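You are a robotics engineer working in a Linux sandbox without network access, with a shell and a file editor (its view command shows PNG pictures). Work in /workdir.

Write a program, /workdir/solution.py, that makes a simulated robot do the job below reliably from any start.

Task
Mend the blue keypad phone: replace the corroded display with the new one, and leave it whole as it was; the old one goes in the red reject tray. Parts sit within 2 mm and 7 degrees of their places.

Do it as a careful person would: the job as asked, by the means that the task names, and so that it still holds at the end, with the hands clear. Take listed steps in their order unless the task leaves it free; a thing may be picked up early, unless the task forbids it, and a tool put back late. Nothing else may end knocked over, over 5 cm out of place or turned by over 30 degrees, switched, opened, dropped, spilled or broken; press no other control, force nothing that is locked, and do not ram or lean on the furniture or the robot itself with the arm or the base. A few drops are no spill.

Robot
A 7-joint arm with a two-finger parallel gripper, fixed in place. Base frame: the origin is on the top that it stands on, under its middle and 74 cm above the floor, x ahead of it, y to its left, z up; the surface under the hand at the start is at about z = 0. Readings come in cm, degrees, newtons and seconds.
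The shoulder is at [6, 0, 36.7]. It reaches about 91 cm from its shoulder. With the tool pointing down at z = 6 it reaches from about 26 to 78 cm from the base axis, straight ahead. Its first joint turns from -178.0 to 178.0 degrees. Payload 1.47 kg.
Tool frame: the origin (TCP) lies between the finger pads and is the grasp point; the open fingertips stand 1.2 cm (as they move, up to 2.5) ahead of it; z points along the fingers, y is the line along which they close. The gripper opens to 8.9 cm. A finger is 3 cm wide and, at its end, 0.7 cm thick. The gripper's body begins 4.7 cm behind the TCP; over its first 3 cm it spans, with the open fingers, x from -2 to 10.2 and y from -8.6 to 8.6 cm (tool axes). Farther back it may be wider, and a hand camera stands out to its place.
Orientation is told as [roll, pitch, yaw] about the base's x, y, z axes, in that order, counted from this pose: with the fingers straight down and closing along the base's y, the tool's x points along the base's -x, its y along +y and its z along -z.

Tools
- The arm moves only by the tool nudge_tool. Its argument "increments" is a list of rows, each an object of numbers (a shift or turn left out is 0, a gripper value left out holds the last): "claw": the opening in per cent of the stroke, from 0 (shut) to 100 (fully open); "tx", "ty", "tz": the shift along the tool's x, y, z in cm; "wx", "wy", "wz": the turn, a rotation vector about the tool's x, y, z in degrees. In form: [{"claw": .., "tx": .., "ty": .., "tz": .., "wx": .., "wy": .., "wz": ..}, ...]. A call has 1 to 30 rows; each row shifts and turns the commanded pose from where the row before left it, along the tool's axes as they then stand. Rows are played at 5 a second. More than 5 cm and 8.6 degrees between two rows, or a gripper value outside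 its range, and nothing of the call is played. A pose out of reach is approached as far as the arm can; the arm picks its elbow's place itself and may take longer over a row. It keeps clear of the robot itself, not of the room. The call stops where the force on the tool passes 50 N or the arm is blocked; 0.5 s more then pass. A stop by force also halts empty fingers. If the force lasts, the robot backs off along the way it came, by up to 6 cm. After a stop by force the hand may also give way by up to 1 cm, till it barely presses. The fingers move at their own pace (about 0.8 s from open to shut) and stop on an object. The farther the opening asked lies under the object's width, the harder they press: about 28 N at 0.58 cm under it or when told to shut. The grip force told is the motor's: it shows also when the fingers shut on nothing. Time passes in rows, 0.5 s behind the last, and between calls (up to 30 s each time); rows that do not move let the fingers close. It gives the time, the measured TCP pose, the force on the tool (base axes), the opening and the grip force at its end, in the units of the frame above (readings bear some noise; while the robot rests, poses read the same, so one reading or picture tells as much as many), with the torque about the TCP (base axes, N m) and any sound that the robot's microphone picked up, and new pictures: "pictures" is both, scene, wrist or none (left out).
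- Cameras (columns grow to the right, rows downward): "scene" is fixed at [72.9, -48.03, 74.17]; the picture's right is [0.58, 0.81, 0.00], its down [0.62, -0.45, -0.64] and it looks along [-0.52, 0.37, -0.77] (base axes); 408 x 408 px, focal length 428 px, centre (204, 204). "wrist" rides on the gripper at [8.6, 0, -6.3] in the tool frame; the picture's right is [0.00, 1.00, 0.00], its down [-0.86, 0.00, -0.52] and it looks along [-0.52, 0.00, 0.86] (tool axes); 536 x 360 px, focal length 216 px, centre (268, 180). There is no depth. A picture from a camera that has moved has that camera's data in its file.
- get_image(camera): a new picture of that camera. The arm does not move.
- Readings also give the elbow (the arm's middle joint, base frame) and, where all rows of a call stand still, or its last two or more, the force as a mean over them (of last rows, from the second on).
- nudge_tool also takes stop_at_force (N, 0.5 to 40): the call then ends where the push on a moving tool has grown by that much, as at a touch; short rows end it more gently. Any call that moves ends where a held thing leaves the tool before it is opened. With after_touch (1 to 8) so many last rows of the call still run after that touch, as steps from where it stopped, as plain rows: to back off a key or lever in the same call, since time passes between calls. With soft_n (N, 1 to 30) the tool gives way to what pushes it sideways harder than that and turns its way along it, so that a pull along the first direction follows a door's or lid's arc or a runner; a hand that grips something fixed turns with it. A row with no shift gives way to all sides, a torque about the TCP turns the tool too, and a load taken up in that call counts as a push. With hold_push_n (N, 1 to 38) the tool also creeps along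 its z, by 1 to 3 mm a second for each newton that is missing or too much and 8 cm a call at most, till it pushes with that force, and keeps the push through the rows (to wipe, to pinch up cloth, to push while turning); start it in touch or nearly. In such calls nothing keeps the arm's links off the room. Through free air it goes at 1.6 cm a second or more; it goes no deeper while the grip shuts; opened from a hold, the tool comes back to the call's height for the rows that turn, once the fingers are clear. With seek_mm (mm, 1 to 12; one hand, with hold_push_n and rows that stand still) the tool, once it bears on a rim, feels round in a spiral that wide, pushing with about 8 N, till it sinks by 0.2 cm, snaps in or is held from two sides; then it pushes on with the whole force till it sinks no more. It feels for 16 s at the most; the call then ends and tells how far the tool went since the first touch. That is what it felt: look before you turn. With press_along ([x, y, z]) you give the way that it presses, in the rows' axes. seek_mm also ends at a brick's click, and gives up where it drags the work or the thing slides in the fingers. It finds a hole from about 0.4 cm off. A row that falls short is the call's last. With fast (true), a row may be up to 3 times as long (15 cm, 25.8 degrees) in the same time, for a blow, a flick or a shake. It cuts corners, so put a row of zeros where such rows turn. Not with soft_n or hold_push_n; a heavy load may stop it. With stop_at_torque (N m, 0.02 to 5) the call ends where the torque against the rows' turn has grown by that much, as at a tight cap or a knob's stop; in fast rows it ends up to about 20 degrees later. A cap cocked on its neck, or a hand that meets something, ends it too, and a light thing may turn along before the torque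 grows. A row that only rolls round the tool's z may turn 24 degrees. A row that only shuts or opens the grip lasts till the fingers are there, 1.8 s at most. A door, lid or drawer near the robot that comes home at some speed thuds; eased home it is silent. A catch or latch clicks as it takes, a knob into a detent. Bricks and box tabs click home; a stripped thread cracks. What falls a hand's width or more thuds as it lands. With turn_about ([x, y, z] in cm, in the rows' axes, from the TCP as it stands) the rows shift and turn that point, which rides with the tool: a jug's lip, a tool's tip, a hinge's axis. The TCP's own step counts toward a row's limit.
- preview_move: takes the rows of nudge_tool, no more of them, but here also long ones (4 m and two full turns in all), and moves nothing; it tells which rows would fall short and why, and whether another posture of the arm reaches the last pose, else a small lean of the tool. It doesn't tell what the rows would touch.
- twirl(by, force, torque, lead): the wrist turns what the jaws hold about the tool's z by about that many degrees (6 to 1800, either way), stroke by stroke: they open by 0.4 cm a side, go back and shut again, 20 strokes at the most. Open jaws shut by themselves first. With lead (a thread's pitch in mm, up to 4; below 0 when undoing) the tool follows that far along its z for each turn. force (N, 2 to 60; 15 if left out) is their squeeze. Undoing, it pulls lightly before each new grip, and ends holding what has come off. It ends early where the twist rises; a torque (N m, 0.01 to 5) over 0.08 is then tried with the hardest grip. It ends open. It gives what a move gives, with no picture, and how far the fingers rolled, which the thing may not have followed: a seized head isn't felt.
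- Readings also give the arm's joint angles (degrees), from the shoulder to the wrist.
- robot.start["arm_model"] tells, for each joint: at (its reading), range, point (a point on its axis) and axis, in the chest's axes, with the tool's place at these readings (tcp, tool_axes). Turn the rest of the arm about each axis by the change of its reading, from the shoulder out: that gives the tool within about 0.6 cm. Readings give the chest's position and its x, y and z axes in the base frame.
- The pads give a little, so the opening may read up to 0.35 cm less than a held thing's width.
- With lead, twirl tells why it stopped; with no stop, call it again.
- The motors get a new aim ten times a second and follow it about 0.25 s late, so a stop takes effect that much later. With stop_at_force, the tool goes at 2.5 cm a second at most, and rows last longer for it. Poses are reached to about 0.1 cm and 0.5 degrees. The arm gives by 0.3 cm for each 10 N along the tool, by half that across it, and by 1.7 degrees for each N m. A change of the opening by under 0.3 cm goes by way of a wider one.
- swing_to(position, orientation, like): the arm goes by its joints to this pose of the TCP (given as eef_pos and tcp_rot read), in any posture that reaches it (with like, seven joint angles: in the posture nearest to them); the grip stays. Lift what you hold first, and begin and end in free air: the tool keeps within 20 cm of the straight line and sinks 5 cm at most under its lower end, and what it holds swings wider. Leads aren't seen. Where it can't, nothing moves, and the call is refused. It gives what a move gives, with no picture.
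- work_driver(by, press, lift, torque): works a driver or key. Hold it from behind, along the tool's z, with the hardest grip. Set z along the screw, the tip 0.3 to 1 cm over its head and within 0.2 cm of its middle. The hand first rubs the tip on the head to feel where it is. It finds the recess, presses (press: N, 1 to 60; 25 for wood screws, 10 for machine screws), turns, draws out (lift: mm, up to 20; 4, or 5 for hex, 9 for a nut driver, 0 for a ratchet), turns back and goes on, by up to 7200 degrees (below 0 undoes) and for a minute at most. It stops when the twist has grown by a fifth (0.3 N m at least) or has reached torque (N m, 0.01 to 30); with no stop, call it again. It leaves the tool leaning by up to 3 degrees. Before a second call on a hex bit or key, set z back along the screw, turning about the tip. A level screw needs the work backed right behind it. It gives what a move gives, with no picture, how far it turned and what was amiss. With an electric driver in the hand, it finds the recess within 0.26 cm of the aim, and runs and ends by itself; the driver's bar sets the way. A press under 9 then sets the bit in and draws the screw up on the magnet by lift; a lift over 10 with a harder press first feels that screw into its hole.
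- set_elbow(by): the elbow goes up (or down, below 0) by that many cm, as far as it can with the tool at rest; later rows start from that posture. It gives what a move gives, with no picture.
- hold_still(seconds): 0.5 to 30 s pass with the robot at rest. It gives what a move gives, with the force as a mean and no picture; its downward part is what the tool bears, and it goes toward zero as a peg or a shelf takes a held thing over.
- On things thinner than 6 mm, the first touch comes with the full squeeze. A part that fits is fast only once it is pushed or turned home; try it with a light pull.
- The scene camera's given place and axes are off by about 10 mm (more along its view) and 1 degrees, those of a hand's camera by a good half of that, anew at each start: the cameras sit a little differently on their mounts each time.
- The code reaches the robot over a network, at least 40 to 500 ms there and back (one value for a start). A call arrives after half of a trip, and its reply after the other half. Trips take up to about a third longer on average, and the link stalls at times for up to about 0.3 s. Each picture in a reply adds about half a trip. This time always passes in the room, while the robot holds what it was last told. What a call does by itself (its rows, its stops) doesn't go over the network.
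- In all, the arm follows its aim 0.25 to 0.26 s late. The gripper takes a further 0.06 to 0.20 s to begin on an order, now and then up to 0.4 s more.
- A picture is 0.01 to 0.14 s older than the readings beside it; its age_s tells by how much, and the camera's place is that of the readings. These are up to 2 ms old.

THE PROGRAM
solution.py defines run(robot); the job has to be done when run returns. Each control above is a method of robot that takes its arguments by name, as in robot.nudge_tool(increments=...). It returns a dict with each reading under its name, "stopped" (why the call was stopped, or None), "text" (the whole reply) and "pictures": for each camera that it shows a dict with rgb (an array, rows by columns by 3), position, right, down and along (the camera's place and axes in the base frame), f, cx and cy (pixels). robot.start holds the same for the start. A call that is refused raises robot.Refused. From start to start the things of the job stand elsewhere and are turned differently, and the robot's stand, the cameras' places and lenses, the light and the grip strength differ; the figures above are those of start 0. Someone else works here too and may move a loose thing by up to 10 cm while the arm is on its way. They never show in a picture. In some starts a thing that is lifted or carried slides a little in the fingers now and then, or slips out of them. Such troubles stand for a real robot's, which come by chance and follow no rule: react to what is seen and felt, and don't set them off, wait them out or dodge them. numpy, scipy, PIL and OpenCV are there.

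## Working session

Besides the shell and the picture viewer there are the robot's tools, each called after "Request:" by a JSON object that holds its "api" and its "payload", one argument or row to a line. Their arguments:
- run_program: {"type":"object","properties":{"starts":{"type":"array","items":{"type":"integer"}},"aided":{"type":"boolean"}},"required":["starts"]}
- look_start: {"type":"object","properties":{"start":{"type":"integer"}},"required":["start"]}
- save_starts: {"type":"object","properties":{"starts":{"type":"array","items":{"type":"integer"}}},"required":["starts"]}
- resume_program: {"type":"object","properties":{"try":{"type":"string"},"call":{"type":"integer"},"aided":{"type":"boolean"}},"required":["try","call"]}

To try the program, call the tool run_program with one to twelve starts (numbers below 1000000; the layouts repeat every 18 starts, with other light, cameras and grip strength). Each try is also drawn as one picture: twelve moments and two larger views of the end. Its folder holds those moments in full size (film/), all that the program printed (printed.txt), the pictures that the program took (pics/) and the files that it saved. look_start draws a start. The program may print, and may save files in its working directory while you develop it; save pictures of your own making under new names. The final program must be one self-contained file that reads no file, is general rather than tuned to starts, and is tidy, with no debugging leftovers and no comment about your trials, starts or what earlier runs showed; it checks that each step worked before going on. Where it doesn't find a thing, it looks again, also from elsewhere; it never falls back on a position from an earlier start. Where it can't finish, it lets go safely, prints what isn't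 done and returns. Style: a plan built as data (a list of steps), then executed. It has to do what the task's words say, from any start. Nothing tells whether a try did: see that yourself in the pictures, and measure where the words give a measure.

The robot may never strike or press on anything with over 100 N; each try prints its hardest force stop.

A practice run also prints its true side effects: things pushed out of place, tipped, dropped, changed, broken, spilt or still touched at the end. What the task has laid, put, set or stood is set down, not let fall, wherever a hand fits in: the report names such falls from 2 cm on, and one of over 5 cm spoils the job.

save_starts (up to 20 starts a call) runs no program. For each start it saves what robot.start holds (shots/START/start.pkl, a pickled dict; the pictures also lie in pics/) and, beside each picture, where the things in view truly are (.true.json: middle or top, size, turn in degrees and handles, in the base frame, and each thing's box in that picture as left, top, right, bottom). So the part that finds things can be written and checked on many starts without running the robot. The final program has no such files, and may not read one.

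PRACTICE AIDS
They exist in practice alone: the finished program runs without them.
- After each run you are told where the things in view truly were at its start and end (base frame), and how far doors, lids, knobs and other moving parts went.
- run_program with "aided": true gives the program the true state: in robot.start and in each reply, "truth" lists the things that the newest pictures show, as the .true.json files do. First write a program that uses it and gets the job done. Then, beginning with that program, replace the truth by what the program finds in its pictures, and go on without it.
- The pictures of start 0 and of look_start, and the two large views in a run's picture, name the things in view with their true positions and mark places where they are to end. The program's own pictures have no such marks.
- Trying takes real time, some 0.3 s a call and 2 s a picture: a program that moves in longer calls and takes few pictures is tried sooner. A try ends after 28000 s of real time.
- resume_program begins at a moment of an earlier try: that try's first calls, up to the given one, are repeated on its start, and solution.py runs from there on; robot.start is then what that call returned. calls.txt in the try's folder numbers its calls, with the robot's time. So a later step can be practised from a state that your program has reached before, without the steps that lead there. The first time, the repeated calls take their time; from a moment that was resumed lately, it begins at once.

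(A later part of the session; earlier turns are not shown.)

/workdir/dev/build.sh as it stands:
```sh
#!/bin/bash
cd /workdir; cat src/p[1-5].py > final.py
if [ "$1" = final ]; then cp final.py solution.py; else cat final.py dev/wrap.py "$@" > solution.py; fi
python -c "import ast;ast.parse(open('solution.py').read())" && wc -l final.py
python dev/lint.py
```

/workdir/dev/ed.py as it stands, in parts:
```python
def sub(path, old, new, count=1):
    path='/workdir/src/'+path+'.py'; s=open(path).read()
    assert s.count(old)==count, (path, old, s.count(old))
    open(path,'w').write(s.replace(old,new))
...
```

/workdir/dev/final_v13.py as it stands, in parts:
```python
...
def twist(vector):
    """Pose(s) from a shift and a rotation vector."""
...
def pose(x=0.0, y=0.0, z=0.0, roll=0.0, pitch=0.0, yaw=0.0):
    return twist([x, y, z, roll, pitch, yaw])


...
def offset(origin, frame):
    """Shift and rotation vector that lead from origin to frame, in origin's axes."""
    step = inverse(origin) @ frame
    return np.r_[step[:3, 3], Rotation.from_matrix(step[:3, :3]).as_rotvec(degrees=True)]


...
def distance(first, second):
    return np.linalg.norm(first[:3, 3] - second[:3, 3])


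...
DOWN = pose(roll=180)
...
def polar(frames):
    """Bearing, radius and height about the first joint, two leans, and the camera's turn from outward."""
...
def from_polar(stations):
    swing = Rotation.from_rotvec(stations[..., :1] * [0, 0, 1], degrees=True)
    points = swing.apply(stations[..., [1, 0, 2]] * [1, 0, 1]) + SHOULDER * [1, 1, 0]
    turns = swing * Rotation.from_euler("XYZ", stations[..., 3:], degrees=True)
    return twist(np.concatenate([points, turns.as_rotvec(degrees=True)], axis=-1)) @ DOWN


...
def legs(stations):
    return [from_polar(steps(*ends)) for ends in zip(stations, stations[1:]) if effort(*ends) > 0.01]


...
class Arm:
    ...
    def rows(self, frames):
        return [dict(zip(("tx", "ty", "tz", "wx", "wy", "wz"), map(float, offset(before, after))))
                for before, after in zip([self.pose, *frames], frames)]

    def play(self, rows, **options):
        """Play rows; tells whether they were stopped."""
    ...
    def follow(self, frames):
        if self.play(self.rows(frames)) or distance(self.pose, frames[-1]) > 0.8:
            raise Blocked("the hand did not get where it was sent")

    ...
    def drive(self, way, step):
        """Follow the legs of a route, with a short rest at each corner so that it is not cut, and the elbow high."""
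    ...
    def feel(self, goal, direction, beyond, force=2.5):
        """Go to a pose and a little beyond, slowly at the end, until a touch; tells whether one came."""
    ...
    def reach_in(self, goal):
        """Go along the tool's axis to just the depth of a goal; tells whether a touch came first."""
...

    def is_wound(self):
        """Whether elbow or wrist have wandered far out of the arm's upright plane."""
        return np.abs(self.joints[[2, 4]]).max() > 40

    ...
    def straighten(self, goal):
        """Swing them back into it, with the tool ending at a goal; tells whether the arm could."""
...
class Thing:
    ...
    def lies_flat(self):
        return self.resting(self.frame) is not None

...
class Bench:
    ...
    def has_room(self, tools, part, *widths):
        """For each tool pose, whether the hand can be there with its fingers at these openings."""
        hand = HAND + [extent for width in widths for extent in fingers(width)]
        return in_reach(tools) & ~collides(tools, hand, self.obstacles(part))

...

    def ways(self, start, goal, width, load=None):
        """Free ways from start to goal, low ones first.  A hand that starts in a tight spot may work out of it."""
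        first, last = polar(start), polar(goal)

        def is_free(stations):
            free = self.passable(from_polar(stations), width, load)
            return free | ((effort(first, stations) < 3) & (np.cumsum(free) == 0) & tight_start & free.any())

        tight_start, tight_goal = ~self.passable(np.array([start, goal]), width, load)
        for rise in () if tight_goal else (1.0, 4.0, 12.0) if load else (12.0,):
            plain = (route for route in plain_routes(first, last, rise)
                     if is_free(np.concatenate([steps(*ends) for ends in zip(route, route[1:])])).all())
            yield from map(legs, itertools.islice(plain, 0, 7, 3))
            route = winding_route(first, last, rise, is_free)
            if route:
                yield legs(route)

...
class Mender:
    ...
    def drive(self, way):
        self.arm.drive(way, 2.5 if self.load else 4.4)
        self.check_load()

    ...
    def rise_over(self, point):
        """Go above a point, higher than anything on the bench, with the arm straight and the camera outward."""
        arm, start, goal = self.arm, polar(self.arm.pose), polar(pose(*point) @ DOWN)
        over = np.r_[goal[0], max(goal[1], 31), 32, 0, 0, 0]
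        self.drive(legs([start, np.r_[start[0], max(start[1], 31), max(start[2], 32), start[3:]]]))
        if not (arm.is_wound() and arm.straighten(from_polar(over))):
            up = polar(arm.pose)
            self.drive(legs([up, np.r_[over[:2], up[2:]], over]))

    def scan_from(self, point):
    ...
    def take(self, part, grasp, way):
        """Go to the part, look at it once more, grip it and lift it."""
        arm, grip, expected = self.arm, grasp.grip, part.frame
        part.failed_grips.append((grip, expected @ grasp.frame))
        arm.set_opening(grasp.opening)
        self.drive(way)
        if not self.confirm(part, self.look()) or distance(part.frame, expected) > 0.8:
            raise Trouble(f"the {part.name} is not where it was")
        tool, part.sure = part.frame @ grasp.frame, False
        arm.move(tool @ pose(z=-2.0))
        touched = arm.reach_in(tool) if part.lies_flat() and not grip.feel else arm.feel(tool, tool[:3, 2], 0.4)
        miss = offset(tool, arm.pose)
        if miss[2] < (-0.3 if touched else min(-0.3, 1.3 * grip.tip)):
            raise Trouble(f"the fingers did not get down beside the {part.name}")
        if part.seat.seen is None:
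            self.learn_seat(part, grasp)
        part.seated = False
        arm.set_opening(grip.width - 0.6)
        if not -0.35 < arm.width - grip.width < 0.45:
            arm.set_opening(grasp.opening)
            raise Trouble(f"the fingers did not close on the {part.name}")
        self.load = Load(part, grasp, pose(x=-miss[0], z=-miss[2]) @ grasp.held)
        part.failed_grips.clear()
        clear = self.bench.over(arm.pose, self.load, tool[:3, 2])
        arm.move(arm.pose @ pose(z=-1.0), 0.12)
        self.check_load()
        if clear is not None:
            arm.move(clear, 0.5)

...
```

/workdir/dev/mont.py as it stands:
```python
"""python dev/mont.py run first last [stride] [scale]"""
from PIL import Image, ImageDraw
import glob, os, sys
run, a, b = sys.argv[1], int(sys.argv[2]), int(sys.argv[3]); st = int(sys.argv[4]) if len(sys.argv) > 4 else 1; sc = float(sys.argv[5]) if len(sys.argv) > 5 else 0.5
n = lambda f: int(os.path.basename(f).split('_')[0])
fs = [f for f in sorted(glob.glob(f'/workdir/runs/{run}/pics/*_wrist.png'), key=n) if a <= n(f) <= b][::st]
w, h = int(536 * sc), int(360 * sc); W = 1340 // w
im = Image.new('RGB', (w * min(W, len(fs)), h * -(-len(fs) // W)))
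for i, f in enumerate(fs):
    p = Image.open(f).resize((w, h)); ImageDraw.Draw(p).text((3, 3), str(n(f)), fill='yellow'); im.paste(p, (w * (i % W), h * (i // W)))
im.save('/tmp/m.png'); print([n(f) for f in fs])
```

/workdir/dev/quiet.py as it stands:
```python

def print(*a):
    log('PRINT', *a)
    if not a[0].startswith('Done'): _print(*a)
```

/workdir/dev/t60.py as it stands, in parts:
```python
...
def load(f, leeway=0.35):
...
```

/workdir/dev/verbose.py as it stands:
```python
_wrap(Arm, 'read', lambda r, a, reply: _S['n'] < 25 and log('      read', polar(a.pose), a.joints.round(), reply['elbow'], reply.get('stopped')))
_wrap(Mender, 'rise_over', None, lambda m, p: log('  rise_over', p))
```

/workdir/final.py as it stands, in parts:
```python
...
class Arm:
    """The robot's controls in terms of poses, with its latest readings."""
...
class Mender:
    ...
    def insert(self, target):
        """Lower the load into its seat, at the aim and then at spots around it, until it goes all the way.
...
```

View /tmp/m.png

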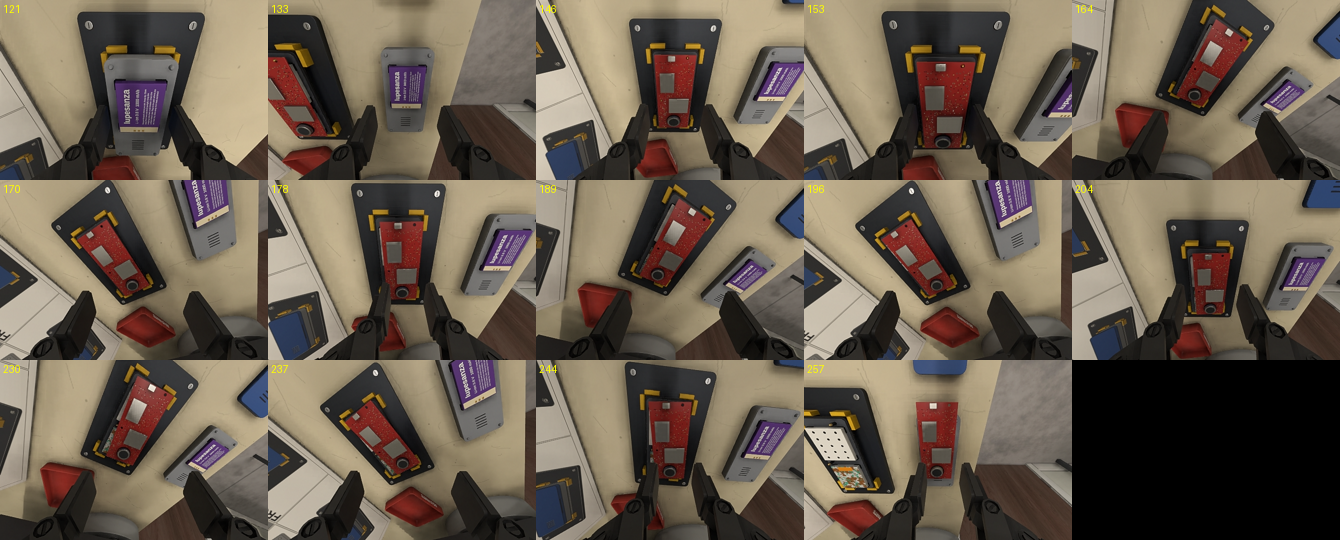

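```bash
cd /workdir && grep -n get_image runs/087_start412/calls.txt | sed -n 18,30p; sed -n 178,212p runs/087_start412/calls.txt | tr '\n' ';'; cat dev/short.py; cat dev/askew.py; cat runs/087_start412/pics/204_wrist.json
```

```text
111:111 153.1 s get_image
123:123 167.0 s get_image
129:129 175.4 s get_image
138:138 188.8 s get_image
144:144 196.1 s get_image
151:151 204.9 s get_image
161:161 220.2 s get_image
167:167 227.5 s get_image
174:174 236.5 s get_image
198:198 270.5 s get_image
204:204 277.7 s get_image
211:211 286.4 s get_image
223:223 306.6 s get_image
178 246.8 s nudge_tool;179 247.8 s nudge_tool;180 248.2 s preview_move;181 249.5 s nudge_tool;182 249.9 s preview_move;183 251.3 s nudge_tool;184 252.8 s nudge_tool;185 254.2 s nudge_tool;186 255.2 s nudge_tool;187 258.0 s nudge_tool;188 259.3 s set_elbow;189 259.7 s preview_move;190 260.9 s nudge_tool;191 262.2 s nudge_tool;192 263.3 s nudge_tool;193 265.2 s swing_to;194 265.5 s preview_move;195 267.2 s nudge_tool;196 268.4 s nudge_tool;197 270.1 s nudge_tool;198 270.5 s get_image;199 271.5 s preview_move;200 273.2 s nudge_tool;201 274.8 s nudge_tool;202 276.1 s nudge_tool;203 277.4 s nudge_tool;204 277.7 s get_image;205 281.2 s nudge_tool;206 281.6 s preview_move;207 281.9 s preview_move;208 283.1 s nudge_tool;209 284.8 s nudge_tool;210 286.1 s nudge_tool;211 286.4 s get_image;212 288.0 s nudge_tool;del PLAN[2:]

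# practice: offer the housing askew, then look under it
_take = Mender.take
_A = dict(on=False, offers=0)
def take(m, part, grasp, way):
    if not _A['on']: return _take(m, part, grasp, way)
    _A['on'] = False
    seed = int(abs(m.first_pose[0, 3]) * 1000 + abs(m.scene_view.frame[0, 3]) * 1000)
    a = (2.2, -2.2, 3, -3)[seed % 4]
    log('ASKEW', a)
    g = grasp._replace(frame=grasp.frame @ pose(z=1.0) @ pose(pitch=a) @ pose(z=-1.2))
    _take(m, part, g, way)
    _A['offers'] = 4
Mender.take = take
_close = Mender.close_up
def close_up(m, part, expected):
    if _A['offers'] and m.load:
        _A['offers'] -= 1
        part.seated = True
        try: return _close(m, part, expected)
        finally: part.seated = False
    return _close(m, part, expected)
Mender.close_up = close_up
def arm_it(m): _A['on'] = True
def peek(m):
    m.bench.housing.seated = False
    m.transfer('housing', OnTable)
    m.look_at(m.bench.board.frame[:3, 3], 7)
    for n in ('red circuit board', 'round speaker'):
        t = _S['W'][n]; _print('UNDER', n, (inverse(m.bench.phone.frame) @ [*t['centre'], 1])[:3], t['foot_top_z'], t['tilt'])
def once(m):
    try: m.shift(m.bench.housing, InPhone(m.bench, m.bench.housing)); _print('LATCHED')
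    except Trouble as t: m.recover(t); _print('FAILED', t)
PLAN[6:] = [Step('arm', 1, arm_it), Step('fit', 1, once), Step('peek', 6, peek)] * 2
{"position": [46.08, 9.54, 14.71], "right": [0.0041, -1.0, -0.0001], "down": [-0.8555, -0.0037, 0.5177], "along": [-0.5177, -0.0021, -0.8555], "f": 215.7, "cx": 268.0, "cy": 180.0, "age_s": 0.035}
```

```bash
cd /workdir && sed -n 172,182p runs/087_start412/calls.txt | tr '\n' ';'; cat > solution.py <<'E'
def run(robot):
    s = robot.start
    print({k: s.get(k) for k in ('eef_pos', 'tcp_rot', 'contact_force', 'width', 'stopped')})
    print([x for x in s['text'].split('\n') if x.startswith(('heard', 'the '))])
    for t in robot.get_image(camera='wrist').get('truth') or []:
        if 'circuit' in t['name']: print(t['centre'], t['foot_top_z'], t['yaw'], t['tilt'])
E
```

```text
172 234.9 s nudge_tool;173 236.2 s nudge_tool;174 236.5 s get_image;175 238.1 s nudge_tool;176 241.8 s nudge_tool;177 244.1 s nudge_tool;178 246.8 s nudge_tool;179 247.8 s nudge_tool;180 248.2 s preview_move;181 249.5 s nudge_tool;182 249.9 s preview_move;
```

Request:
{"api": "resume_program", "payload": {
  "try": "087_start412",
  "call": 178,
  "aided": true
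}}

```text
start 412: the program ran to its end; ended at 247 s after 1 calls; force stops 0; side effects: kp keys is still touched; kp board is still touched; picture: runs/089_start412/film.png
truly, at the start (base frame, cm): new display middle [56.5, 7.8, 1.6], turned -32.0 degrees; phone fascia middle [35.0, 10.0, 2.2], turned 0.0 degrees; grey inner housing middle [35.0, 10.0, 2.7], turned 0.0 degrees; blue battery cover middle [35.0, 10.0, 3.7], turned 0.0 degrees; tray top [16.5, 14.2, 0.4], turned 15.0 degrees; leaflet middle [35.0, 32.4, 13.3], turned 0.0 degrees; small parts board middle [56.5, 7.8, 0.7], turned -32.0 degrees; red reject tray middle [16.5, 14.2, 1.0], turned 15.0 degrees
truly, at the end (base frame, cm): keypad middle [37.6, 9.9, 2.7], turned 0.0 degrees; new display middle [56.5, 7.8, 1.6], turned -32.0 degrees; red circuit board middle [35.0, 9.6, 3.9], turned 1.0 degrees; round speaker middle [31.2, 9.6, 4.0], turned 1.0 degrees; purple keypad-phone battery middle [36.9, -3.5, 1.7], turned 0.0 degrees; phone fascia middle [35.0, 10.0, 2.2], turned 0.0 degrees; grey inner housing middle [35.1, -3.5, 0.9], turned 0.0 degrees; blue battery cover middle [51.4, -3.5, 0.4], turned 0.0 degrees; tray top [16.5, 14.2, 0.4], turned 15.0 degrees; small parts board middle [56.5, 7.8, 0.7], turned -32.0 degrees; red reject tray middle [16.5, 14.2, 1.0], turned 15.0 degrees; leaflet middle [35.0, 32.4, 13.3], turned 0.0 degrees
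{'eef_pos': [37.39, 9.65, 5.57], 'tcp_rot': [-0.1, -0.1, -179.4], 'contact_force': [0.8, 3.3, 1.0], 'width': 4.51, 'stopped': None}
[]
[35.0, 9.6, 3.9] [3.5, 4.3] 1.0 3
```

```bash
cd /workdir && cat solution.py | head -8; grep -h -o "keypad middle[^;]*" -r runs/08*/printed.txt | head -3; python - <<'E'
import pickle,glob
fs=sorted(glob.glob('/workdir/runs/088_start412/*.pkl'))
seen=set()
for f in fs:
    d=pickle.load(open(f,'rb'))
    for t in d['truth'] or []:
        if t['name'] in('keypad','red circuit board'):
            s=str((t['name'],t['centre'],t['foot_top_z'],t['yaw'],t['tilt'],t.get('size')))
            if s not in seen: seen.add(s); print(f[-7:],s)
E
python dev/layers.py /tmp/l1.png runs/087_start41* runs/087_start42[0-2]
```

```text
def run(robot):
    s = robot.start
    print({k: s.get(k) for k in ('eef_pos', 'tcp_rot', 'contact_force', 'width', 'stopped')})
    print([x for x in s['text'].split('\n') if x.startswith(('heard', 'the '))])
    for t in robot.get_image(camera='wrist').get('truth') or []:
        if 'circuit' in t['name']: print(t['centre'], t['foot_top_z'], t['yaw'], t['tilt'])
109.pkl ('keypad', [37.6, 10.0, 2.2], [2.0, 2.5], 0.0, 0, [4.6, 4.2, 0.5])
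109.pkl ('red circuit board', [35.1, 10.0, 2.7], [2.5, 2.9], 0.0, 0, [11.2, 4.5, 0.4])
129.pkl ('red circuit board', [37.0, -3.6, 2.2], [2.0, 2.4], 0.0, 0, [11.2, 4.5, 0.4])
198.pkl ('red circuit board', [35.2, 10.0, 3.9], [3.7, 4.2], 0.0, 0, [11.2, 4.5, 0.4])
209.pkl ('red circuit board', [35.1, 10.0, 3.6], [3.4, 3.8], 0.0, 0, [11.2, 4.5, 0.4])
```

View /tmp/l1.png

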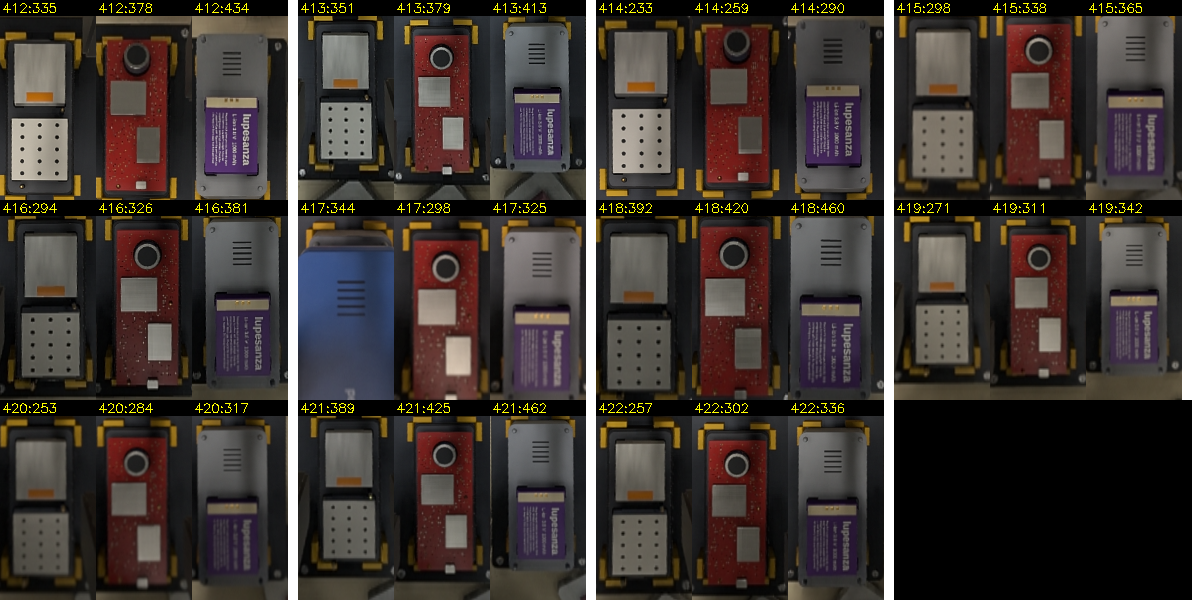

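```bash
cd /workdir && cp dev/final_v13.py solution.py && cat dev/ed.py && cat > /tmp/e.py <<'E'
from ed import *
sub('p5', '''        """Go above a point, higher than anything on the bench, with the arm straight and the camera outward."""
        arm, start, goal = self.arm, polar(self.arm.pose), polar(pose(*point) @ DOWN)
        over = np.r_[goal[0], max(goal[1], 31), 32, 0, 0, 0]
        self.drive(legs([start, np.r_[start[0], max(start[1], 31), max(start[2], 32), start[3:]]]))
        if not (arm.is_wound() and arm.straighten(from_polar(over))):
            up = polar(arm.pose)
            self.drive(legs([up, np.r_[over[:2], up[2:]], over]))
''', '''        """Go high above a point.  There, away from the walls, straighten the arm and turn the camera outward."""
        arm, start, goal = self.arm, polar(self.arm.pose), polar(pose(*point) @ DOWN)
        up = np.r_[start[0], max(start[1], 31), max(start[2], 32), start[3:]]
        over = np.r_[goal[0], max(goal[1], 31), 32, 0, 0, 0]
        with contextlib.suppress(Blocked):
            self.drive(legs([start, up, np.r_[over[:2], up[2:]]]))
        if not (arm.is_wound() and arm.straighten(from_polar(over))):
            self.drive(legs([arm.station(), over]))
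''')
sub('p3', '''    def is_wound(self):''', '''    def station(self):
        """The tool's polar station, with its turn counted the way that the last joint has turned."""
        station = polar(self.pose)
        station[5] -= 360 * round((station[5] + self.joints[6]) / 360)
        return station

    def is_wound(self):''')
sub('p3', '''        if self.play(self.rows(frames)) or distance(self.pose, frames[-1]) > 0.8:
            raise Blocked''', '''        stopped = self.play(self.rows(frames))
        miss = offset(frames[-1], self.pose)
        if stopped or np.linalg.norm(miss[:3]) > 0.8 or np.linalg.norm(miss[3:]) > 4:
            raise Blocked''')
sub('p4', '''    def ways(self, start, goal, width, load=None):''', '''    def depth_left(self, part, grasp):
        """How far beyond a grasp the fingers may feel their way without then closing on something else as well."""
        depths = np.linspace(0, 0.4, 9)
        tools = part.frame @ grasp.frame @ twist(np.outer(depths[:-1], [0, 0, 1, 0, 0, 0]))
        pinching = self.has_room(tools, part, grasp.opening) & ~self.has_room(tools, part, grasp.grip.width)
        return depths[np.argmax([*pinching, True])]

    def ways(self, start, goal, width, load=None):''')
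sub('p5', '''        touched = arm.reach_in(tool) if part.lies_flat() and not grip.feel else arm.feel(tool, tool[:3, 2], 0.4)
''', '''        if part.lies_flat() and not grip.feel:
            touched = arm.reach_in(tool)
        else:
            touched = arm.feel(tool, tool[:3, 2], self.bench.depth_left(part, grasp))
''')
E
cd dev && PYTHONPATH=. python /tmp/e.py; cd ..; for f in drop drop2 drop3 drop4; do echo "## $f"; cat dev/$f.py; done; python dev/mont.py 087_start417 255 290
```

```text
def sub(path, old, new, count=1):
    path='/workdir/src/'+path+'.py'; s=open(path).read()
    assert s.count(old)==count, (path, old, s.count(old))
    open(path,'w').write(s.replace(old,new))
def between(path, a, b, new):
    path='/workdir/src/'+path+'.py'; s=open(path).read(); assert s.count(a)==1,(a,s.count(a)); i=s.index(a); j=s.index(b,i) if b else len(s)
    open(path,'w').write(s[:i]+new+s[j:])
## drop
# practice only: let parts go over awkward places, then see whether the recovery copes
import os
def _drop(m, name, dest, spots):
    part = getattr(m.bench, name)
    for spot in spots:
        class Here(Target):
            def goals(s): return (m.bench.phone.frame @ pose(spot[0], spot[1], spot[2], yaw=spot[3]))[None]
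        def grab():
            if not (part.sure or part.seated): m.find(part)
            m.unwind()
            grasp, way, stop = m.choose(part, Here(m.bench, part)) or (None,) * 3
            if grasp is None: return log('NO GRASP FOR DROP')
            m.take(part, grasp, way)
            goal = m.bench.phone.frame @ pose(spot[0], spot[1], spot[2], yaw=spot[3])
            over = m.bench.over(goal @ inverse(m.load.held), m.load)
            if over is None or not m.travel(over): return m.put(m.resting_place(part))
            m.release(); part.frame, part.sure = levelled(part.frame), False; m.back_off()
            print('DROPPED', name, spot)
        try:
            m.perform(Step('x', 4, lambda m: grab()))
            m.perform(Step("y", 10, Mender.transfer, (name, dest)))
            print('RECOVERED')
        except Trouble as t:
            print('FAILED', t); raise
def _spots(n, z, seed):
    g = np.random.default_rng(seed)
    return [(round(g.uniform(-9, 9), 1), round(-g.uniform(2.2, 5), 1), z, round(g.uniform(-12, 12))) for _ in range(n)]
def _mk(name, dest, n, z):
    return Step('drops ' + name, 1, lambda m: _drop(m, name, dest, _spots(n, z, int(abs(m.first_pose[0, 3]) * 100) + len(name))))
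PLAN[4:] = [PLAN[4], _mk("housing", OnTable, 3, 3.0), _mk("board", OnBattery, 5, 2.6)]
## drop2
# practice only: let the board go between housing and phone, then see whether the recovery copes
def _drop(m, name, dest, shares):
    part = getattr(m.bench, name)
    for share in shares:
        a = offset(m.bench.phone.frame, part.frame)
        if abs(a[5]) > 90: a[5] -= 180 * np.sign(a[5]); flip = 180
        else: flip = 0
        spot = m.bench.phone.frame @ pose(a[0] * (1 - share), a[1] * (1 - share), 2.6, yaw=a[5] * (1 - share) + flip)
        class Here(Target):
            def goals(s): return spot[None]
        def grab():
            if not (part.sure or part.seated): m.find(part)
            m.unwind()
            grasp, way, stop = m.choose(part, Here(m.bench, part)) or (None,) * 3
            if grasp is None: return log('NO GRASP FOR DROP')
            m.take(part, grasp, way)
            over = m.bench.over(spot @ inverse(m.load.held), m.load)
            if over is None or not m.travel(over): return m.put(m.resting_place(part))
            m.release(); part.frame, part.sure = levelled(part.frame), False; m.back_off()
            print('DROPPED', name, round(share, 2), PF(spot))
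        try:
            m.perform(Step('x', 4, lambda m: grab()))
            m.perform(Step("y", 12, Mender.transfer, (name, dest)))
            print('RECOVERED')
        except Trouble as t:
            print('FAILED', t); raise
def _mk(name, dest, n):
    return Step('drops ' + name, 1, lambda m: _drop(m, name, dest, np.random.default_rng(int(abs(m.first_pose[0, 3]) * 100) + len(name)).uniform(0.2, 0.7, n)))
PLAN[7:] = [_mk("board", OnBase, 3)]
## drop3

# practice only: let the housing go over the phone's edge, then see whether the recovery copes
_D = dict(n=0)
_carry = Mender.carry
def carry(m, target):
    part = m.load.part
    if _D['n'] and part is m.bench.housing:
        _D['n'] -= 1
        rng = np.random.default_rng(int(abs(m.scene_view.frame[0, 3]) * 1000))
        spot = m.bench.phone.frame @ pose(rng.uniform(-1.5, 1.5), -rng.uniform(3.2, 4.6), 2.6, yaw=rng.uniform(-4, 4))
        over = m.bench.over(spot @ inverse(m.load.held), m.load)
        if over is not None and m.travel(over):
            m.arm.set_opening(7.0)
            print('DROPPED', PF(m.arm.pose @ m.load.held))
            m.look(); print(TR(HOUSING), TR(BATTERY))
            raise Slip('practice drop')
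    return _carry(m, target)
Mender.carry = carry
_P = _print
def print(*a):
    log('PRINT', *a)
    if not a[0].startswith('Done'): _P(*a)
def arm_it(m): _D['n'] = 1
PLAN[5:] = [Step('arm', 1, arm_it), PLAN[5]._replace(tries=6), BOARD_ANEW, *PLAN[10:]]
## drop4

# practice only: let the housing go over the phone's edge, then see whether the recovery copes
_D = dict(n=0)
_carry = Mender.carry
def carry(m, target):
    part = m.load.part
    if _D['n'] and part is m.bench.housing:
        _D['n'] -= 1
        rng = np.random.default_rng(int(abs(m.scene_view.frame[0, 3]) * 1000))
        spot = m.bench.phone.frame @ pose(rng.uniform(-1.5, 1.5), -rng.uniform(3.2, 4.6), 2.6, yaw=rng.uniform(-4, 4))
        over = m.bench.over(spot @ inverse(m.load.held), m.load)
        if over is not None and m.travel(over):
            m.arm.set_opening(7.0)
            print('DROPPED', PF(m.arm.pose @ m.load.held))
            m.look(); print(TR(HOUSING), TR(BATTERY))
            _D['forget'] = 1
            raise Slip('practice drop')
    return _carry(m, target)
Mender.carry = carry
_P = _print
def print(*a):
    log('PRINT', *a)
    if not a[0].startswith('Done'): _P(*a)
def arm_it(m): _D['n'] = 1
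def lose(m):
    """lay the battery beside the fixture and forget about it"""
    b = m.bench; bat = b.battery
    rng = np.random.default_rng(int(abs(m.scene_view.frame[1, 3]) * 1000))
    spot = b.phone.frame @ pose(rng.uniform(0, 3), -rng.uniform(9.5, 11.5), 0, yaw=rng.uniform(-25, 25))
    class Here(Target):
        def goals(s): return spot[None]
    bat.frame = b.phone.frame @ bat.seat.frame; bat.sure = bat.seated = True; b.housing.shape = EMPTY_HOUSING
    m.shift(bat, Here(b, bat))
    bat.frame = bat.seat.seen = bat.seat.tool = None; bat.sure = False
_release = Mender.release
def release(m, *a):
    _release(m, *a)
    if _D.pop('forget', 0): m.bench.housing.shape = HOUSING
Mender.release = release
def tell(m): m.look(); print('END', TR(BATTERY), TR(HOUSING))
PLAN[5:] = [Step('lose', 2, lose), Step('arm', 1, arm_it), PLAN[5]._replace(tries=6), PLAN[6], *PLAN[9:13], Step('tell', 1, tell), *PLAN[13:]]
[260, 262, 269, 283]
```

Request:
{"api": "save_starts", "payload": {
  "starts": [504,505,508,510,513,514,516,520,521,522,523,526,528,531,532,534,538,539,549,550]
}}

```text
shots/504: start.pkl, pics/000_scene.true.json, pics/000_wrist.true.json
shots/505: start.pkl, pics/000_scene.true.json, pics/000_wrist.true.json
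shots/508: start.pkl, pics/000_scene.true.json, pics/000_wrist.true.json
shots/510: start.pkl, pics/000_scene.true.json, pics/000_wrist.true.json
shots/513: start.pkl, pics/000_scene.true.json, pics/000_wrist.true.json
shots/514: start.pkl, pics/000_scene.true.json, pics/000_wrist.true.json
shots/516: start.pkl, pics/000_scene.true.json, pics/000_wrist.true.json
shots/520: start.pkl, pics/000_scene.true.json, pics/000_wrist.true.json
shots/521: start.pkl, pics/000_scene.true.json, pics/000_wrist.true.json
shots/522: start.pkl, pics/000_scene.true.json, pics/000_wrist.true.json
shots/523: start.pkl, pics/000_scene.true.json, pics/000_wrist.true.json
shots/526: start.pkl, pics/000_scene.true.json, pics/000_wrist.true.json
shots/528: start.pkl, pics/000_scene.true.json, pics/000_wrist.true.json
shots/531: start.pkl, pics/000_scene.true.json, pics/000_wrist.true.json
shots/532: start.pkl, pics/000_scene.true.json, pics/000_wrist.true.json
shots/534: start.pkl, pics/000_scene.true.json, pics/000_wrist.true.json
shots/538: start.pkl, pics/000_scene.true.json, pics/000_wrist.true.json
shots/539: start.pkl, pics/000_scene.true.json, pics/000_wrist.true.json
shots/549: start.pkl, pics/000_scene.true.json, pics/000_wrist.true.json
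shots/550: start.pkl, pics/000_scene.true.json, pics/000_wrist.true.json
```

View /tmp/m.png

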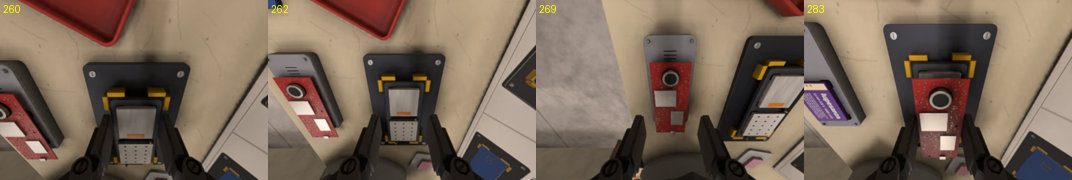

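```bash
cd /workdir && dev/build.sh dev/quiet.py dev/verbose.py dev/short.py && python - <<'E'
import pickle,glob,sys
sys.path.insert(0,'/workdir')
from final import *
np.set_printoptions(precision=0,suppress=True,linewidth=200)
class R: pass
for n in sorted(int(f.split('/')[-2]) for f in glob.glob('/workdir/shots/*/start.pkl')):
    r=R(); r.start=pickle.load(open(f'/workdir/shots/{n}/start.pkl','rb')); a=Arm(r)
    if a.is_wound(): print(n,n%18,a.station(),a.joints, a.elbow_height)
E
```

```text
1917 final.py
1 1 [ -16.   41.   31.   -0.    0. -163.] [-105.  -53.   70.  128.   50.   82.  124.] 55.6
16 16 [ 19.  39.  32.  -0.  -0. 161.] [  94.  -38.  -64.  130.  -36.   72. -132.] 61.22
46 10 [  -4.   33.   35.    0.    0. -176.] [-74. -54.  52. 136.  39.  85. 138.] 56.75
106 16 [ -19.   41.   30.    0.    0. -160.] [-107.  -51.   71.  128.   48.   79.  122.] 56.61
108 0 [ 11.  40.  30.   0.  -0. 169.] [  89.  -35.  -68.  131.  -35.   68. -140.] 61.69
109 1 [ -18.   41.   31.   -0.    0. -162.] [-106.  -52.   69.  127.   48.   81.  123.] 56.14
124 16 [  2.  41.  32.  -0.  -0. 178.] [ -90.   46.  109.  126.  -44.   78. -142.] 58.13
125 17 [ -3.  33.  35.   0.  -0. 183.] [  50.  -41.  -43.  138.  -27.   76. -158.] 61.39
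126 0 [  4.  47.  25.  -0.  -0. 176.] [ -71.   42.   87.  120.  -47.   66. -142.] 58.33
514 10 [  7.  34.  34.  -0.  -0. 173.] [  81.  -54.  -55.  136.  -42.   84. -134.] 56.6
521 17 [  -8.   40.   30.   -0.    0. -172.] [-96. -52.  71. 129.  50.  79. 132.] 56.07
522 0 [ -7.  40.  30.   0.   0. 187.] [  70.  -34.  -68.  131.  -35.   67. -159.] 61.82
526 4 [ 11.  40.  28.  -0.  -0. 169.] [  88.  -32.  -71.  133.  -34.   63. -143.] 62.59
538 16 [ 19.  41.  32.  -0.  -0. 161.] [  95.  -33.  -66.  128.  -32.   70. -134.] 62.34
```

Request:
{"api": "run_program", "payload": {
  "starts": [423,1,46,106,108,124,125,126,514,521,522,526],
  "aided": true
}}

```text
start 423: the program ran to its end; ended at 39 s after 32 calls; force stops 0; side effects: none; picture: runs/091_start423/film.png
truly, at the start (base frame, cm): new display middle [24.3, -4.7, 1.6], turned -125.0 degrees; grey inner housing middle [24.7, 17.7, 2.7], turned -135.0 degrees; blue battery cover middle [24.7, 17.7, 3.7], turned -135.0 degrees; tray top [34.0, 34.5, 0.4], turned -135.0 degrees; leaflet middle [48.7, 11.7, 13.3], turned -134.0 degrees; small parts board middle [24.3, -4.7, 0.7], turned -125.0 degrees
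truly, at the end (base frame, cm): new display middle [24.3, -4.7, 1.6], turned -125.0 degrees; phone fascia middle [24.7, 17.7, 2.2], turned -135.0 degrees; grey inner housing middle [24.7, 17.7, 2.7], turned -135.0 degrees; blue battery cover middle [24.7, 17.7, 3.7], turned -135.0 degrees; tray top [34.0, 34.5, 0.4], turned -135.0 degrees; red reject tray middle [34.0, 34.5, 1.0], turned -135.0 degrees; leaflet middle [48.7, 11.7, 13.3], turned -134.0 degrees; small parts board middle [24.3, -4.7, 0.7], turned -125.0 degrees

start 1: the program ran to its end; ended at 46 s after 43 calls; force stops 0; side effects: none; picture: runs/091_start1/film.png
truly, at the start (base frame, cm): new display middle [6.0, -16.9, 1.6], turned 163.0 degrees; grey inner housing middle [17.7, -24.7, 2.7], turned 135.0 degrees; blue battery cover middle [17.7, -24.7, 3.7], turned 135.0 degrees; tray top [33.6, -44.7, 0.4], turned 114.0 degrees
truly, at the end (base frame, cm): new display middle [6.0, -16.9, 1.6], turned 163.0 degrees; phone fascia middle [17.7, -24.7, 2.2], turned 135.0 degrees; grey inner housing middle [17.7, -24.7, 2.7], turned 135.0 degrees; blue battery cover middle [17.7, -24.7, 3.7], turned 135.0 degrees; tray top [33.6, -44.7, 0.4], turned 114.0 degrees; small parts board middle [6.0, -16.9, 0.7], turned 163.0 degrees; leaflet middle [1.9, -40.6, 13.3], turned 135.0 degrees; red reject tray middle [33.6, -44.7, 1.0], turned 114.0 degrees

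start 46: the program ran to its end; ended at 29 s after 28 calls; force stops 0; side effects: none; picture: runs/091_start46/film.png
truly, at the start (base frame, cm): new display middle [18.1, 2.0, 1.6], turned -104.0 degrees; phone fascia middle [24.7, 17.7, 2.2], turned -135.0 degrees; grey inner housing middle [24.7, 17.7, 2.7], turned -135.0 degrees; blue battery cover middle [24.7, 17.7, 3.7], turned -135.0 degrees; tray top [37.7, 37.6, 0.4], turned -112.0 degrees; leaflet middle [40.6, 1.9, 13.3], turned -135.0 degrees; small parts board middle [18.1, 2.0, 0.7], turned -104.0 degrees
truly, at the end (base frame, cm): new display middle [18.1, 2.0, 1.6], turned -104.0 degrees; phone fascia middle [24.7, 17.7, 2.2], turned -135.0 degrees; grey inner housing middle [24.7, 17.7, 2.7], turned -135.0 degrees; blue battery cover middle [24.7, 17.7, 3.7], turned -135.0 degrees; tray top [37.7, 37.6, 0.4], turned -112.0 degrees; small parts board middle [18.1, 2.0, 0.7], turned -104.0 degrees; red reject tray middle [37.7, 37.6, 1.0], turned -112.0 degrees; leaflet middle [40.6, 1.9, 13.3], turned -135.0 degrees

start 106: the program ran to its end; ended at 41 s after 34 calls; force stops 0; side effects: none; picture: runs/091_start106/film.png
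truly, at the start (base frame, cm): new display middle [56.5, 7.8, 1.6], turned -32.0 degrees; phone fascia middle [35.0, 10.0, 2.2], turned 0.0 degrees; grey inner housing middle [35.0, 10.0, 2.7], turned 0.0 degrees; blue battery cover middle [35.0, 10.0, 3.7], turned 0.0 degrees; tray top [16.5, 14.2, 0.4], turned 15.0 degrees; small parts board middle [56.5, 7.8, 0.7], turned -32.0 degrees
truly, at the end (base frame, cm): new display middle [56.5, 7.8, 1.6], turned -32.0 degrees; phone fascia middle [35.0, 10.0, 2.2], turned 0.0 degrees; grey inner housing middle [35.0, 10.0, 2.7], turned 0.0 degrees; blue battery cover middle [35.0, 10.0, 3.7], turned 0.0 degrees; tray top [16.5, 14.2, 0.4], turned 15.0 degrees; leaflet middle [35.0, 32.4, 13.3], turned 0.0 degrees; red reject tray middle [16.5, 14.2, 1.0], turned 15.0 degrees; small parts board middle [56.5, 7.8, 0.7], turned -32.0 degrees

start 108: the program ran to its end; ended at 41 s after 34 calls; force stops 0; side effects: none; picture: runs/091_start108/film.png
truly, at the start (base frame, cm): new display middle [54.2, -9.5, 1.6], turned 17.0 degrees; phone fascia middle [35.0, -10.0, 2.2], turned 0.0 degrees; grey inner housing middle [35.0, -10.0, 2.7], turned 0.0 degrees; blue battery cover middle [35.0, -10.0, 3.7], turned 0.0 degrees; tray top [16.5, -15.5, 0.4], turned -7.0 degrees; leaflet middle [36.0, 11.2, 13.3], turned 0.0 degrees; small parts board middle [54.2, -9.5, 0.7], turned 17.0 degrees
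truly, at the end (base frame, cm): new display middle [54.2, -9.5, 1.6], turned 17.0 degrees; phone fascia middle [35.0, -10.0, 2.2], turned 0.0 degrees; grey inner housing middle [35.0, -10.0, 2.7], turned 0.0 degrees; blue battery cover middle [35.0, -10.0, 3.7], turned 0.0 degrees; tray top [16.5, -15.5, 0.4], turned -7.0 degrees; leaflet middle [36.0, 11.2, 13.3], turned 0.0 degrees; small parts board middle [54.2, -9.5, 0.7], turned 17.0 degrees; red reject tray middle [16.5, -15.5, 1.0], turned -7.0 degrees

start 124: the program ran to its end; ended at 34 s after 27 calls; force stops 0; side effects: none; picture: runs/091_start124/film.png
truly, at the start (base frame, cm): new display middle [56.5, 7.8, 1.6], turned -32.0 degrees; phone fascia middle [35.0, 10.0, 2.2], turned 0.0 degrees; grey inner housing middle [35.0, 10.0, 2.7], turned 0.0 degrees; blue battery cover middle [35.0, 10.0, 3.7], turned 0.0 degrees; tray top [16.5, 14.2, 0.4], turned 15.0 degrees; small parts board middle [56.5, 7.8, 0.7], turned -32.0 degrees; leaflet middle [35.0, 32.4, 13.3], turned 0.0 degrees
truly, at the end (base frame, cm): new display middle [56.5, 7.8, 1.6], turned -32.0 degrees; phone fascia middle [35.0, 10.0, 2.2], turned 0.0 degrees; grey inner housing middle [35.0, 10.0, 2.7], turned 0.0 degrees; blue battery cover middle [35.0, 10.0, 3.7], turned 0.0 degrees; tray top [16.5, 14.2, 0.4], turned 15.0 degrees; leaflet middle [35.0, 32.4, 13.3], turned 0.0 degrees; red reject tray middle [16.5, 14.2, 1.0], turned 15.0 degrees; small parts board middle [56.5, 7.8, 0.7], turned -32.0 degrees

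start 125: the program ran to its end; ended at 39 s after 33 calls; force stops 0; side effects: none; picture: runs/091_start125/film.png
truly, at the start (base frame, cm): new display middle [16.7, -5.6, 1.6], turned -141.0 degrees; grey inner housing middle [30.0, -5.0, 2.7], turned 180.0 degrees; blue battery cover middle [30.0, -5.0, 3.7], turned 180.0 degrees; tray top [52.8, 1.4, 0.4], turned -145.0 degrees; red reject tray middle [52.8, 1.4, 1.0], turned -145.0 degrees; leaflet middle [29.9, -27.0, 13.3], turned 179.0 degrees; small parts board middle [16.6, -5.6, 0.7], turned -141.0 degrees
truly, at the end (base frame, cm): new display middle [16.7, -5.6, 1.6], turned -141.0 degrees; phone fascia middle [30.0, -5.0, 2.2], turned 180.0 degrees; grey inner housing middle [30.0, -5.0, 2.7], turned 180.0 degrees; blue battery cover middle [30.0, -5.0, 3.7], turned 180.0 degrees; tray top [52.8, 1.4, 0.4], turned -145.0 degrees; small parts board middle [16.6, -5.6, 0.7], turned -141.0 degrees; leaflet middle [29.9, -27.0, 13.3], turned 179.0 degrees; red reject tray middle [52.8, 1.4, 1.0], turned -145.0 degrees

start 126: the program ran to its end; ended at 36 s after 29 calls; force stops 0; side effects: none; picture: runs/091_start126/film.png
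truly, at the start (base frame, cm): new display middle [54.2, -9.5, 1.6], turned 17.0 degrees; phone fascia middle [35.0, -10.0, 2.2], turned 0.0 degrees; grey inner housing middle [35.0, -10.0, 2.7], turned 0.0 degrees; blue battery cover middle [35.0, -10.0, 3.7], turned 0.0 degrees; tray top [16.5, -15.5, 0.4], turned -7.0 degrees; leaflet middle [36.0, 11.2, 13.3], turned 0.0 degrees; small parts board middle [54.2, -9.5, 0.7], turned 17.0 degrees
truly, at the end (base frame, cm): new display middle [54.2, -9.5, 1.6], turned 17.0 degrees; phone fascia middle [35.0, -10.0, 2.2], turned 0.0 degrees; grey inner housing middle [35.0, -10.0, 2.7], turned 0.0 degrees; blue battery cover middle [35.0, -10.0, 3.7], turned 0.0 degrees; tray top [16.5, -15.5, 0.4], turned -7.0 degrees; small parts board middle [54.2, -9.5, 0.7], turned 17.0 degrees; leaflet middle [36.0, 11.2, 13.3], turned 0.0 degrees; red reject tray middle [16.5, -15.5, 1.0], turned -7.0 degrees

start 514: the program ran to its end; ended at 36 s after 33 calls; force stops 0; side effects: none; picture: runs/091_start514/film.png
truly, at the start (base frame, cm): new display middle [18.1, 2.0, 1.6], turned -104.0 degrees; grey inner housing middle [24.7, 17.7, 2.7], turned -135.0 degrees; blue battery cover middle [24.7, 17.7, 3.7], turned -135.0 degrees; tray top [37.7, 37.7, 0.4], turned -112.0 degrees; leaflet middle [40.6, 1.9, 13.3], turned -135.0 degrees; small parts board middle [18.1, 2.0, 0.7], turned -104.0 degrees
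truly, at the end (base frame, cm): new display middle [18.1, 2.0, 1.6], turned -104.0 degrees; phone fascia middle [24.7, 17.7, 2.2], turned -135.0 degrees; grey inner housing middle [24.7, 17.7, 2.7], turned -135.0 degrees; blue battery cover middle [24.7, 17.7, 3.7], turned -135.0 degrees; tray top [37.7, 37.7, 0.4], turned -112.0 degrees; small parts board middle [18.1, 2.0, 0.7], turned -104.0 degrees; red reject tray middle [37.7, 37.7, 1.0], turned -112.0 degrees; leaflet middle [40.6, 1.9, 13.3], turned -135.0 degrees

start 521: the program ran to its end; ended at 49 s after 34 calls; force stops 0; side effects: none; picture: runs/091_start521/film.png
truly, at the start (base frame, cm): new display middle [16.7, -5.6, 1.6], turned -141.0 degrees; grey inner housing middle [30.0, -5.0, 2.7], turned 180.0 degrees; blue battery cover middle [30.0, -5.0, 3.7], turned 180.0 degrees; tray top [52.8, 1.4, 0.4], turned -145.0 degrees; red reject tray middle [52.8, 1.4, 1.0], turned -145.0 degrees; leaflet middle [29.9, -27.0, 13.3], turned 179.0 degrees; small parts board middle [16.6, -5.6, 0.7], turned -141.0 degrees
truly, at the end (base frame, cm): new display middle [16.7, -5.6, 1.6], turned -141.0 degrees; phone fascia middle [30.0, -5.0, 2.2], turned 180.0 degrees; grey inner housing middle [30.0, -5.0, 2.7], turned 180.0 degrees; blue battery cover middle [30.0, -5.0, 3.7], turned 180.0 degrees; tray top [52.8, 1.4, 0.4], turned -145.0 degrees; small parts board middle [16.6, -5.6, 0.7], turned -141.0 degrees; leaflet middle [29.9, -27.0, 13.3], turned 179.0 degrees; red reject tray middle [52.8, 1.4, 1.0], turned -145.0 degrees

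start 522: the program ran to its end; ended at 38 s after 36 calls; force stops 0; side effects: none; picture: runs/091_start522/film.png
truly, at the start (base frame, cm): new display middle [54.2, -9.5, 1.6], turned 17.0 degrees; phone fascia middle [35.0, -10.0, 2.2], turned 0.0 degrees; grey inner housing middle [35.0, -10.0, 2.7], turned 0.0 degrees; blue battery cover middle [35.0, -10.0, 3.7], turned 0.0 degrees; tray top [16.5, -15.5, 0.4], turned -7.0 degrees; leaflet middle [36.0, 11.2, 13.3], turned 0.0 degrees; small parts board middle [54.2, -9.5, 0.7], turned 17.0 degrees; red reject tray middle [16.5, -15.5, 1.0], turned -7.0 degrees
truly, at the end (base frame, cm): new display middle [54.2, -9.5, 1.6], turned 17.0 degrees; phone fascia middle [35.0, -10.0, 2.2], turned 0.0 degrees; grey inner housing middle [35.0, -10.0, 2.7], turned 0.0 degrees; blue battery cover middle [35.0, -10.0, 3.7], turned 0.0 degrees; tray top [16.5, -15.5, 0.4], turned -7.0 degrees; leaflet middle [36.0, 11.2, 13.3], turned 0.0 degrees; small parts board middle [54.2, -9.5, 0.7], turned 17.0 degrees; red reject tray middle [16.5, -15.5, 1.0], turned -7.0 degrees

start 526: the program ran to its end; ended at 37 s after 34 calls; force stops 0; side effects: none; picture: runs/091_start526/film.png
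truly, at the start (base frame, cm): new display middle [7.0, -16.1, 1.6], turned 178.0 degrees; grey inner housing middle [25.0, -10.0, 2.7], turned 180.0 degrees; blue battery cover middle [25.0, -10.0, 3.7], turned 180.0 degrees; tray top [49.4, -13.5, 0.4], turned 162.0 degrees; red reject tray middle [49.4, -13.5, 1.0], turned 162.0 degrees
truly, at the end (base frame, cm): phone fascia middle [25.0, -10.0, 2.2], turned 180.0 degrees; grey inner housing middle [25.0, -10.0, 2.7], turned 180.0 degrees; blue battery cover middle [25.0, -10.0, 3.7], turned 180.0 degrees; tray top [49.4, -13.5, 0.4], turned 162.0 degrees; leaflet middle [25.7, -32.0, 13.3], turned 178.0 degrees; red reject tray middle [49.4, -13.5, 1.0], turned 162.0 degrees; small parts board middle [7.0, -16.1, 0.7], turned 178.0 degrees
```

```bash
cd /workdir && for r in runs/090_*; do echo "## $r"; grep -E "swing|EVENT|ELBOW|REFUSED|Trying" $r/log.txt | sed 's/ cpu *[0-9]*\]/]/; s/  */ /g' | cut -c1-200; done
```

```text
## runs/090_*
grep: runs/090_*/log.txt: No such file or directory
```

```bash
cd /workdir && ls -d runs/09*_* | sed 's/_start.*//' | uniq -c; for r in runs/091_*; do echo "## $r"; grep -E -B1 "swing" $r/log.txt | sed 's/ cpu *[0-9]*\]/]/; s/  */ /g' | cut -c1-150;  grep -E "EVENT|ELBOW|REFUSED|Trying" $r/log.txt | sed 's/ cpu *[0-9]*\]/]/; s/  */ /g' | cut -c1-150; done
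```

```text
     12 runs/091
## runs/091_start1
[ 4 c 2] ELBOW [-105. -53. 68. 127. 48. 83. 124.] 55.78 -> [-44. -13. 26. 130. 6. 62. 158.] [6.08, 2.95, 66.18] [ 0. -0.02 0.03]
## runs/091_start106
[ 5 c 2] ELBOW [-107. -50. 69. 127. 46. 81. 122.] 57.11 -> [-42. -12. 21. 130. 5. 61. 156.] [5.99, 2.51, 66.4] [ 0. -0.03 0.02]
## runs/091_start108
[ 4 c 2] ELBOW [ 88. -36. -66. 129. -34. 71. -141.] 62.01 -> [ 41. -14. -28. 131. -7. 62. -163.] [5.57, -3.22, 66.11] [0.01 0.01 0.05]
## runs/091_start124
[ 5 c 3] joints [ -92. 54. 126. 141. -40. 81. -141.]
[ 9 c 4] swing [ 20. 0. 0. 160. 0. 20. -0.] [ 19. -29. 0. 145. 0. 64. -0.] 
## runs/091_start125
[ 4 c 2] ELBOW [ 43. -47. -42. 141. -30. 79. -155.] 59.7 -> [ 17. -36. -23. 143. -14. 72. -170.] [-6.35, -5.84, 63.41] [-0.02 0. 0.02]
## runs/091_start126
[ 7 c 5] joints [-128. 60. 127. 143. -43. 84. -135.]
[ 11 c 6] swing [-17. 0. 0. 160. 0. 20. 0.] [-17. -31. -0. 147. -0. 64. 0.] 
## runs/091_start423
[ 11 c 8] joints [ 124. 98. -130. 139. 63. 121. 116.]
[ 15 c 9] swing [ 44. 0. 0. 160. 0. 20. -0.] [ 43. -32. 1. 147. 0. 64. -0.] 
[ 6 c 4] ELBOW [ 113. 72. -120. 134. 57. 97. 130.] 48.0 -> [ 115. 69. -119. 134. 55. 95. 131.] [-1.17, 26.05, 49.34] [-0.03 -0.01 0.02]
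[ 9 c 6] ELBOW [ 120. 88. -125. 137. 62. 112. 121.] 40.91 -> [ 120. 88. -125. 136. 62. 112. 121.] [-5.12, 27.39, 40.78] [-0.02 -0.06 0.01]
[ 11 c 8] ELBOW [ 124. 98. -130. 139. 64. 121. 116.] 36.01 -> [ 124. 98. -130. 139. 63. 121. 116.] [-7.21, 26.73, 36.01] [ 0.02 0.01 -0.01]
## runs/091_start46
[ 6 c 4] read [ 23.29 32.07 34.93 0.19 0.11 -176.09] [-66. -78. 53. 135. 54. 106. 122.] [-1.3, 27.0, 45.99] None
[ 10 c 5] swing [ 48. 0. 0. 160. 0. 20. 0.] [ 46. -32. 1. 147. 1. 64. -1.] 
[ 4 c 2] ELBOW [-68. -63. 53. 136. 45. 92. 132.] 52.62 -> [-68. -63. 53. 136. 45. 92. 132.] [0.73, 24.11, 52.81] [-0.01 -0.05 -0.01]
[ 6 c 4] ELBOW [-66. -78. 53. 135. 54. 106. 122.] 46.18 -> [-66. -78. 53. 135. 54. 106. 122.] [-1.3, 27.0, 45.99] [0.02 0.02 0. ]
## runs/091_start514
[ 4 c 2] ELBOW [ 88. -52. -51. 138. -38. 82. -137.] 57.48 -> [ 37. -29. -15. 141. -8. 68. -166.] [-1.08, -7.02, 64.85] [-0.05 0.01 -0.02]
## runs/091_start521
[ 5 c 2] ELBOW [-95. -52. 68. 127. 48. 82. 133.] 56.33 -> [-54. -16. 42. 131. 12. 62. 162.] [6.02, 5.85, 65.78] [-0.01 -0.02 0.03]
## runs/091_start522
[ 4 c 2] ELBOW [ 69. -35. -66. 129. -34. 71. -159.] 61.86 -> [ 46. -19. -49. 130. -16. 63. -174.] [4.66, -6.98, 65.36] [-0.02 0.02 0.01]
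[ 6 c 4] ELBOW [ 34. -34. -44. 140. -24. 67. -166.] 63.03 -> [ 18. -28. -30. 141. -15. 64. -174.] [-2.18, -5.62, 65.0] [ 0.01 -0.03 0.05]
## runs/091_start526
[ 4 c 2] ELBOW [ 86. -33. -65. 129. -32. 70. -143.] 62.45 -> [ 52. -15. -38. 130. -11. 62. -160.] [6.24, -5.02, 65.77] [-0.02 0.03 0.01]
```

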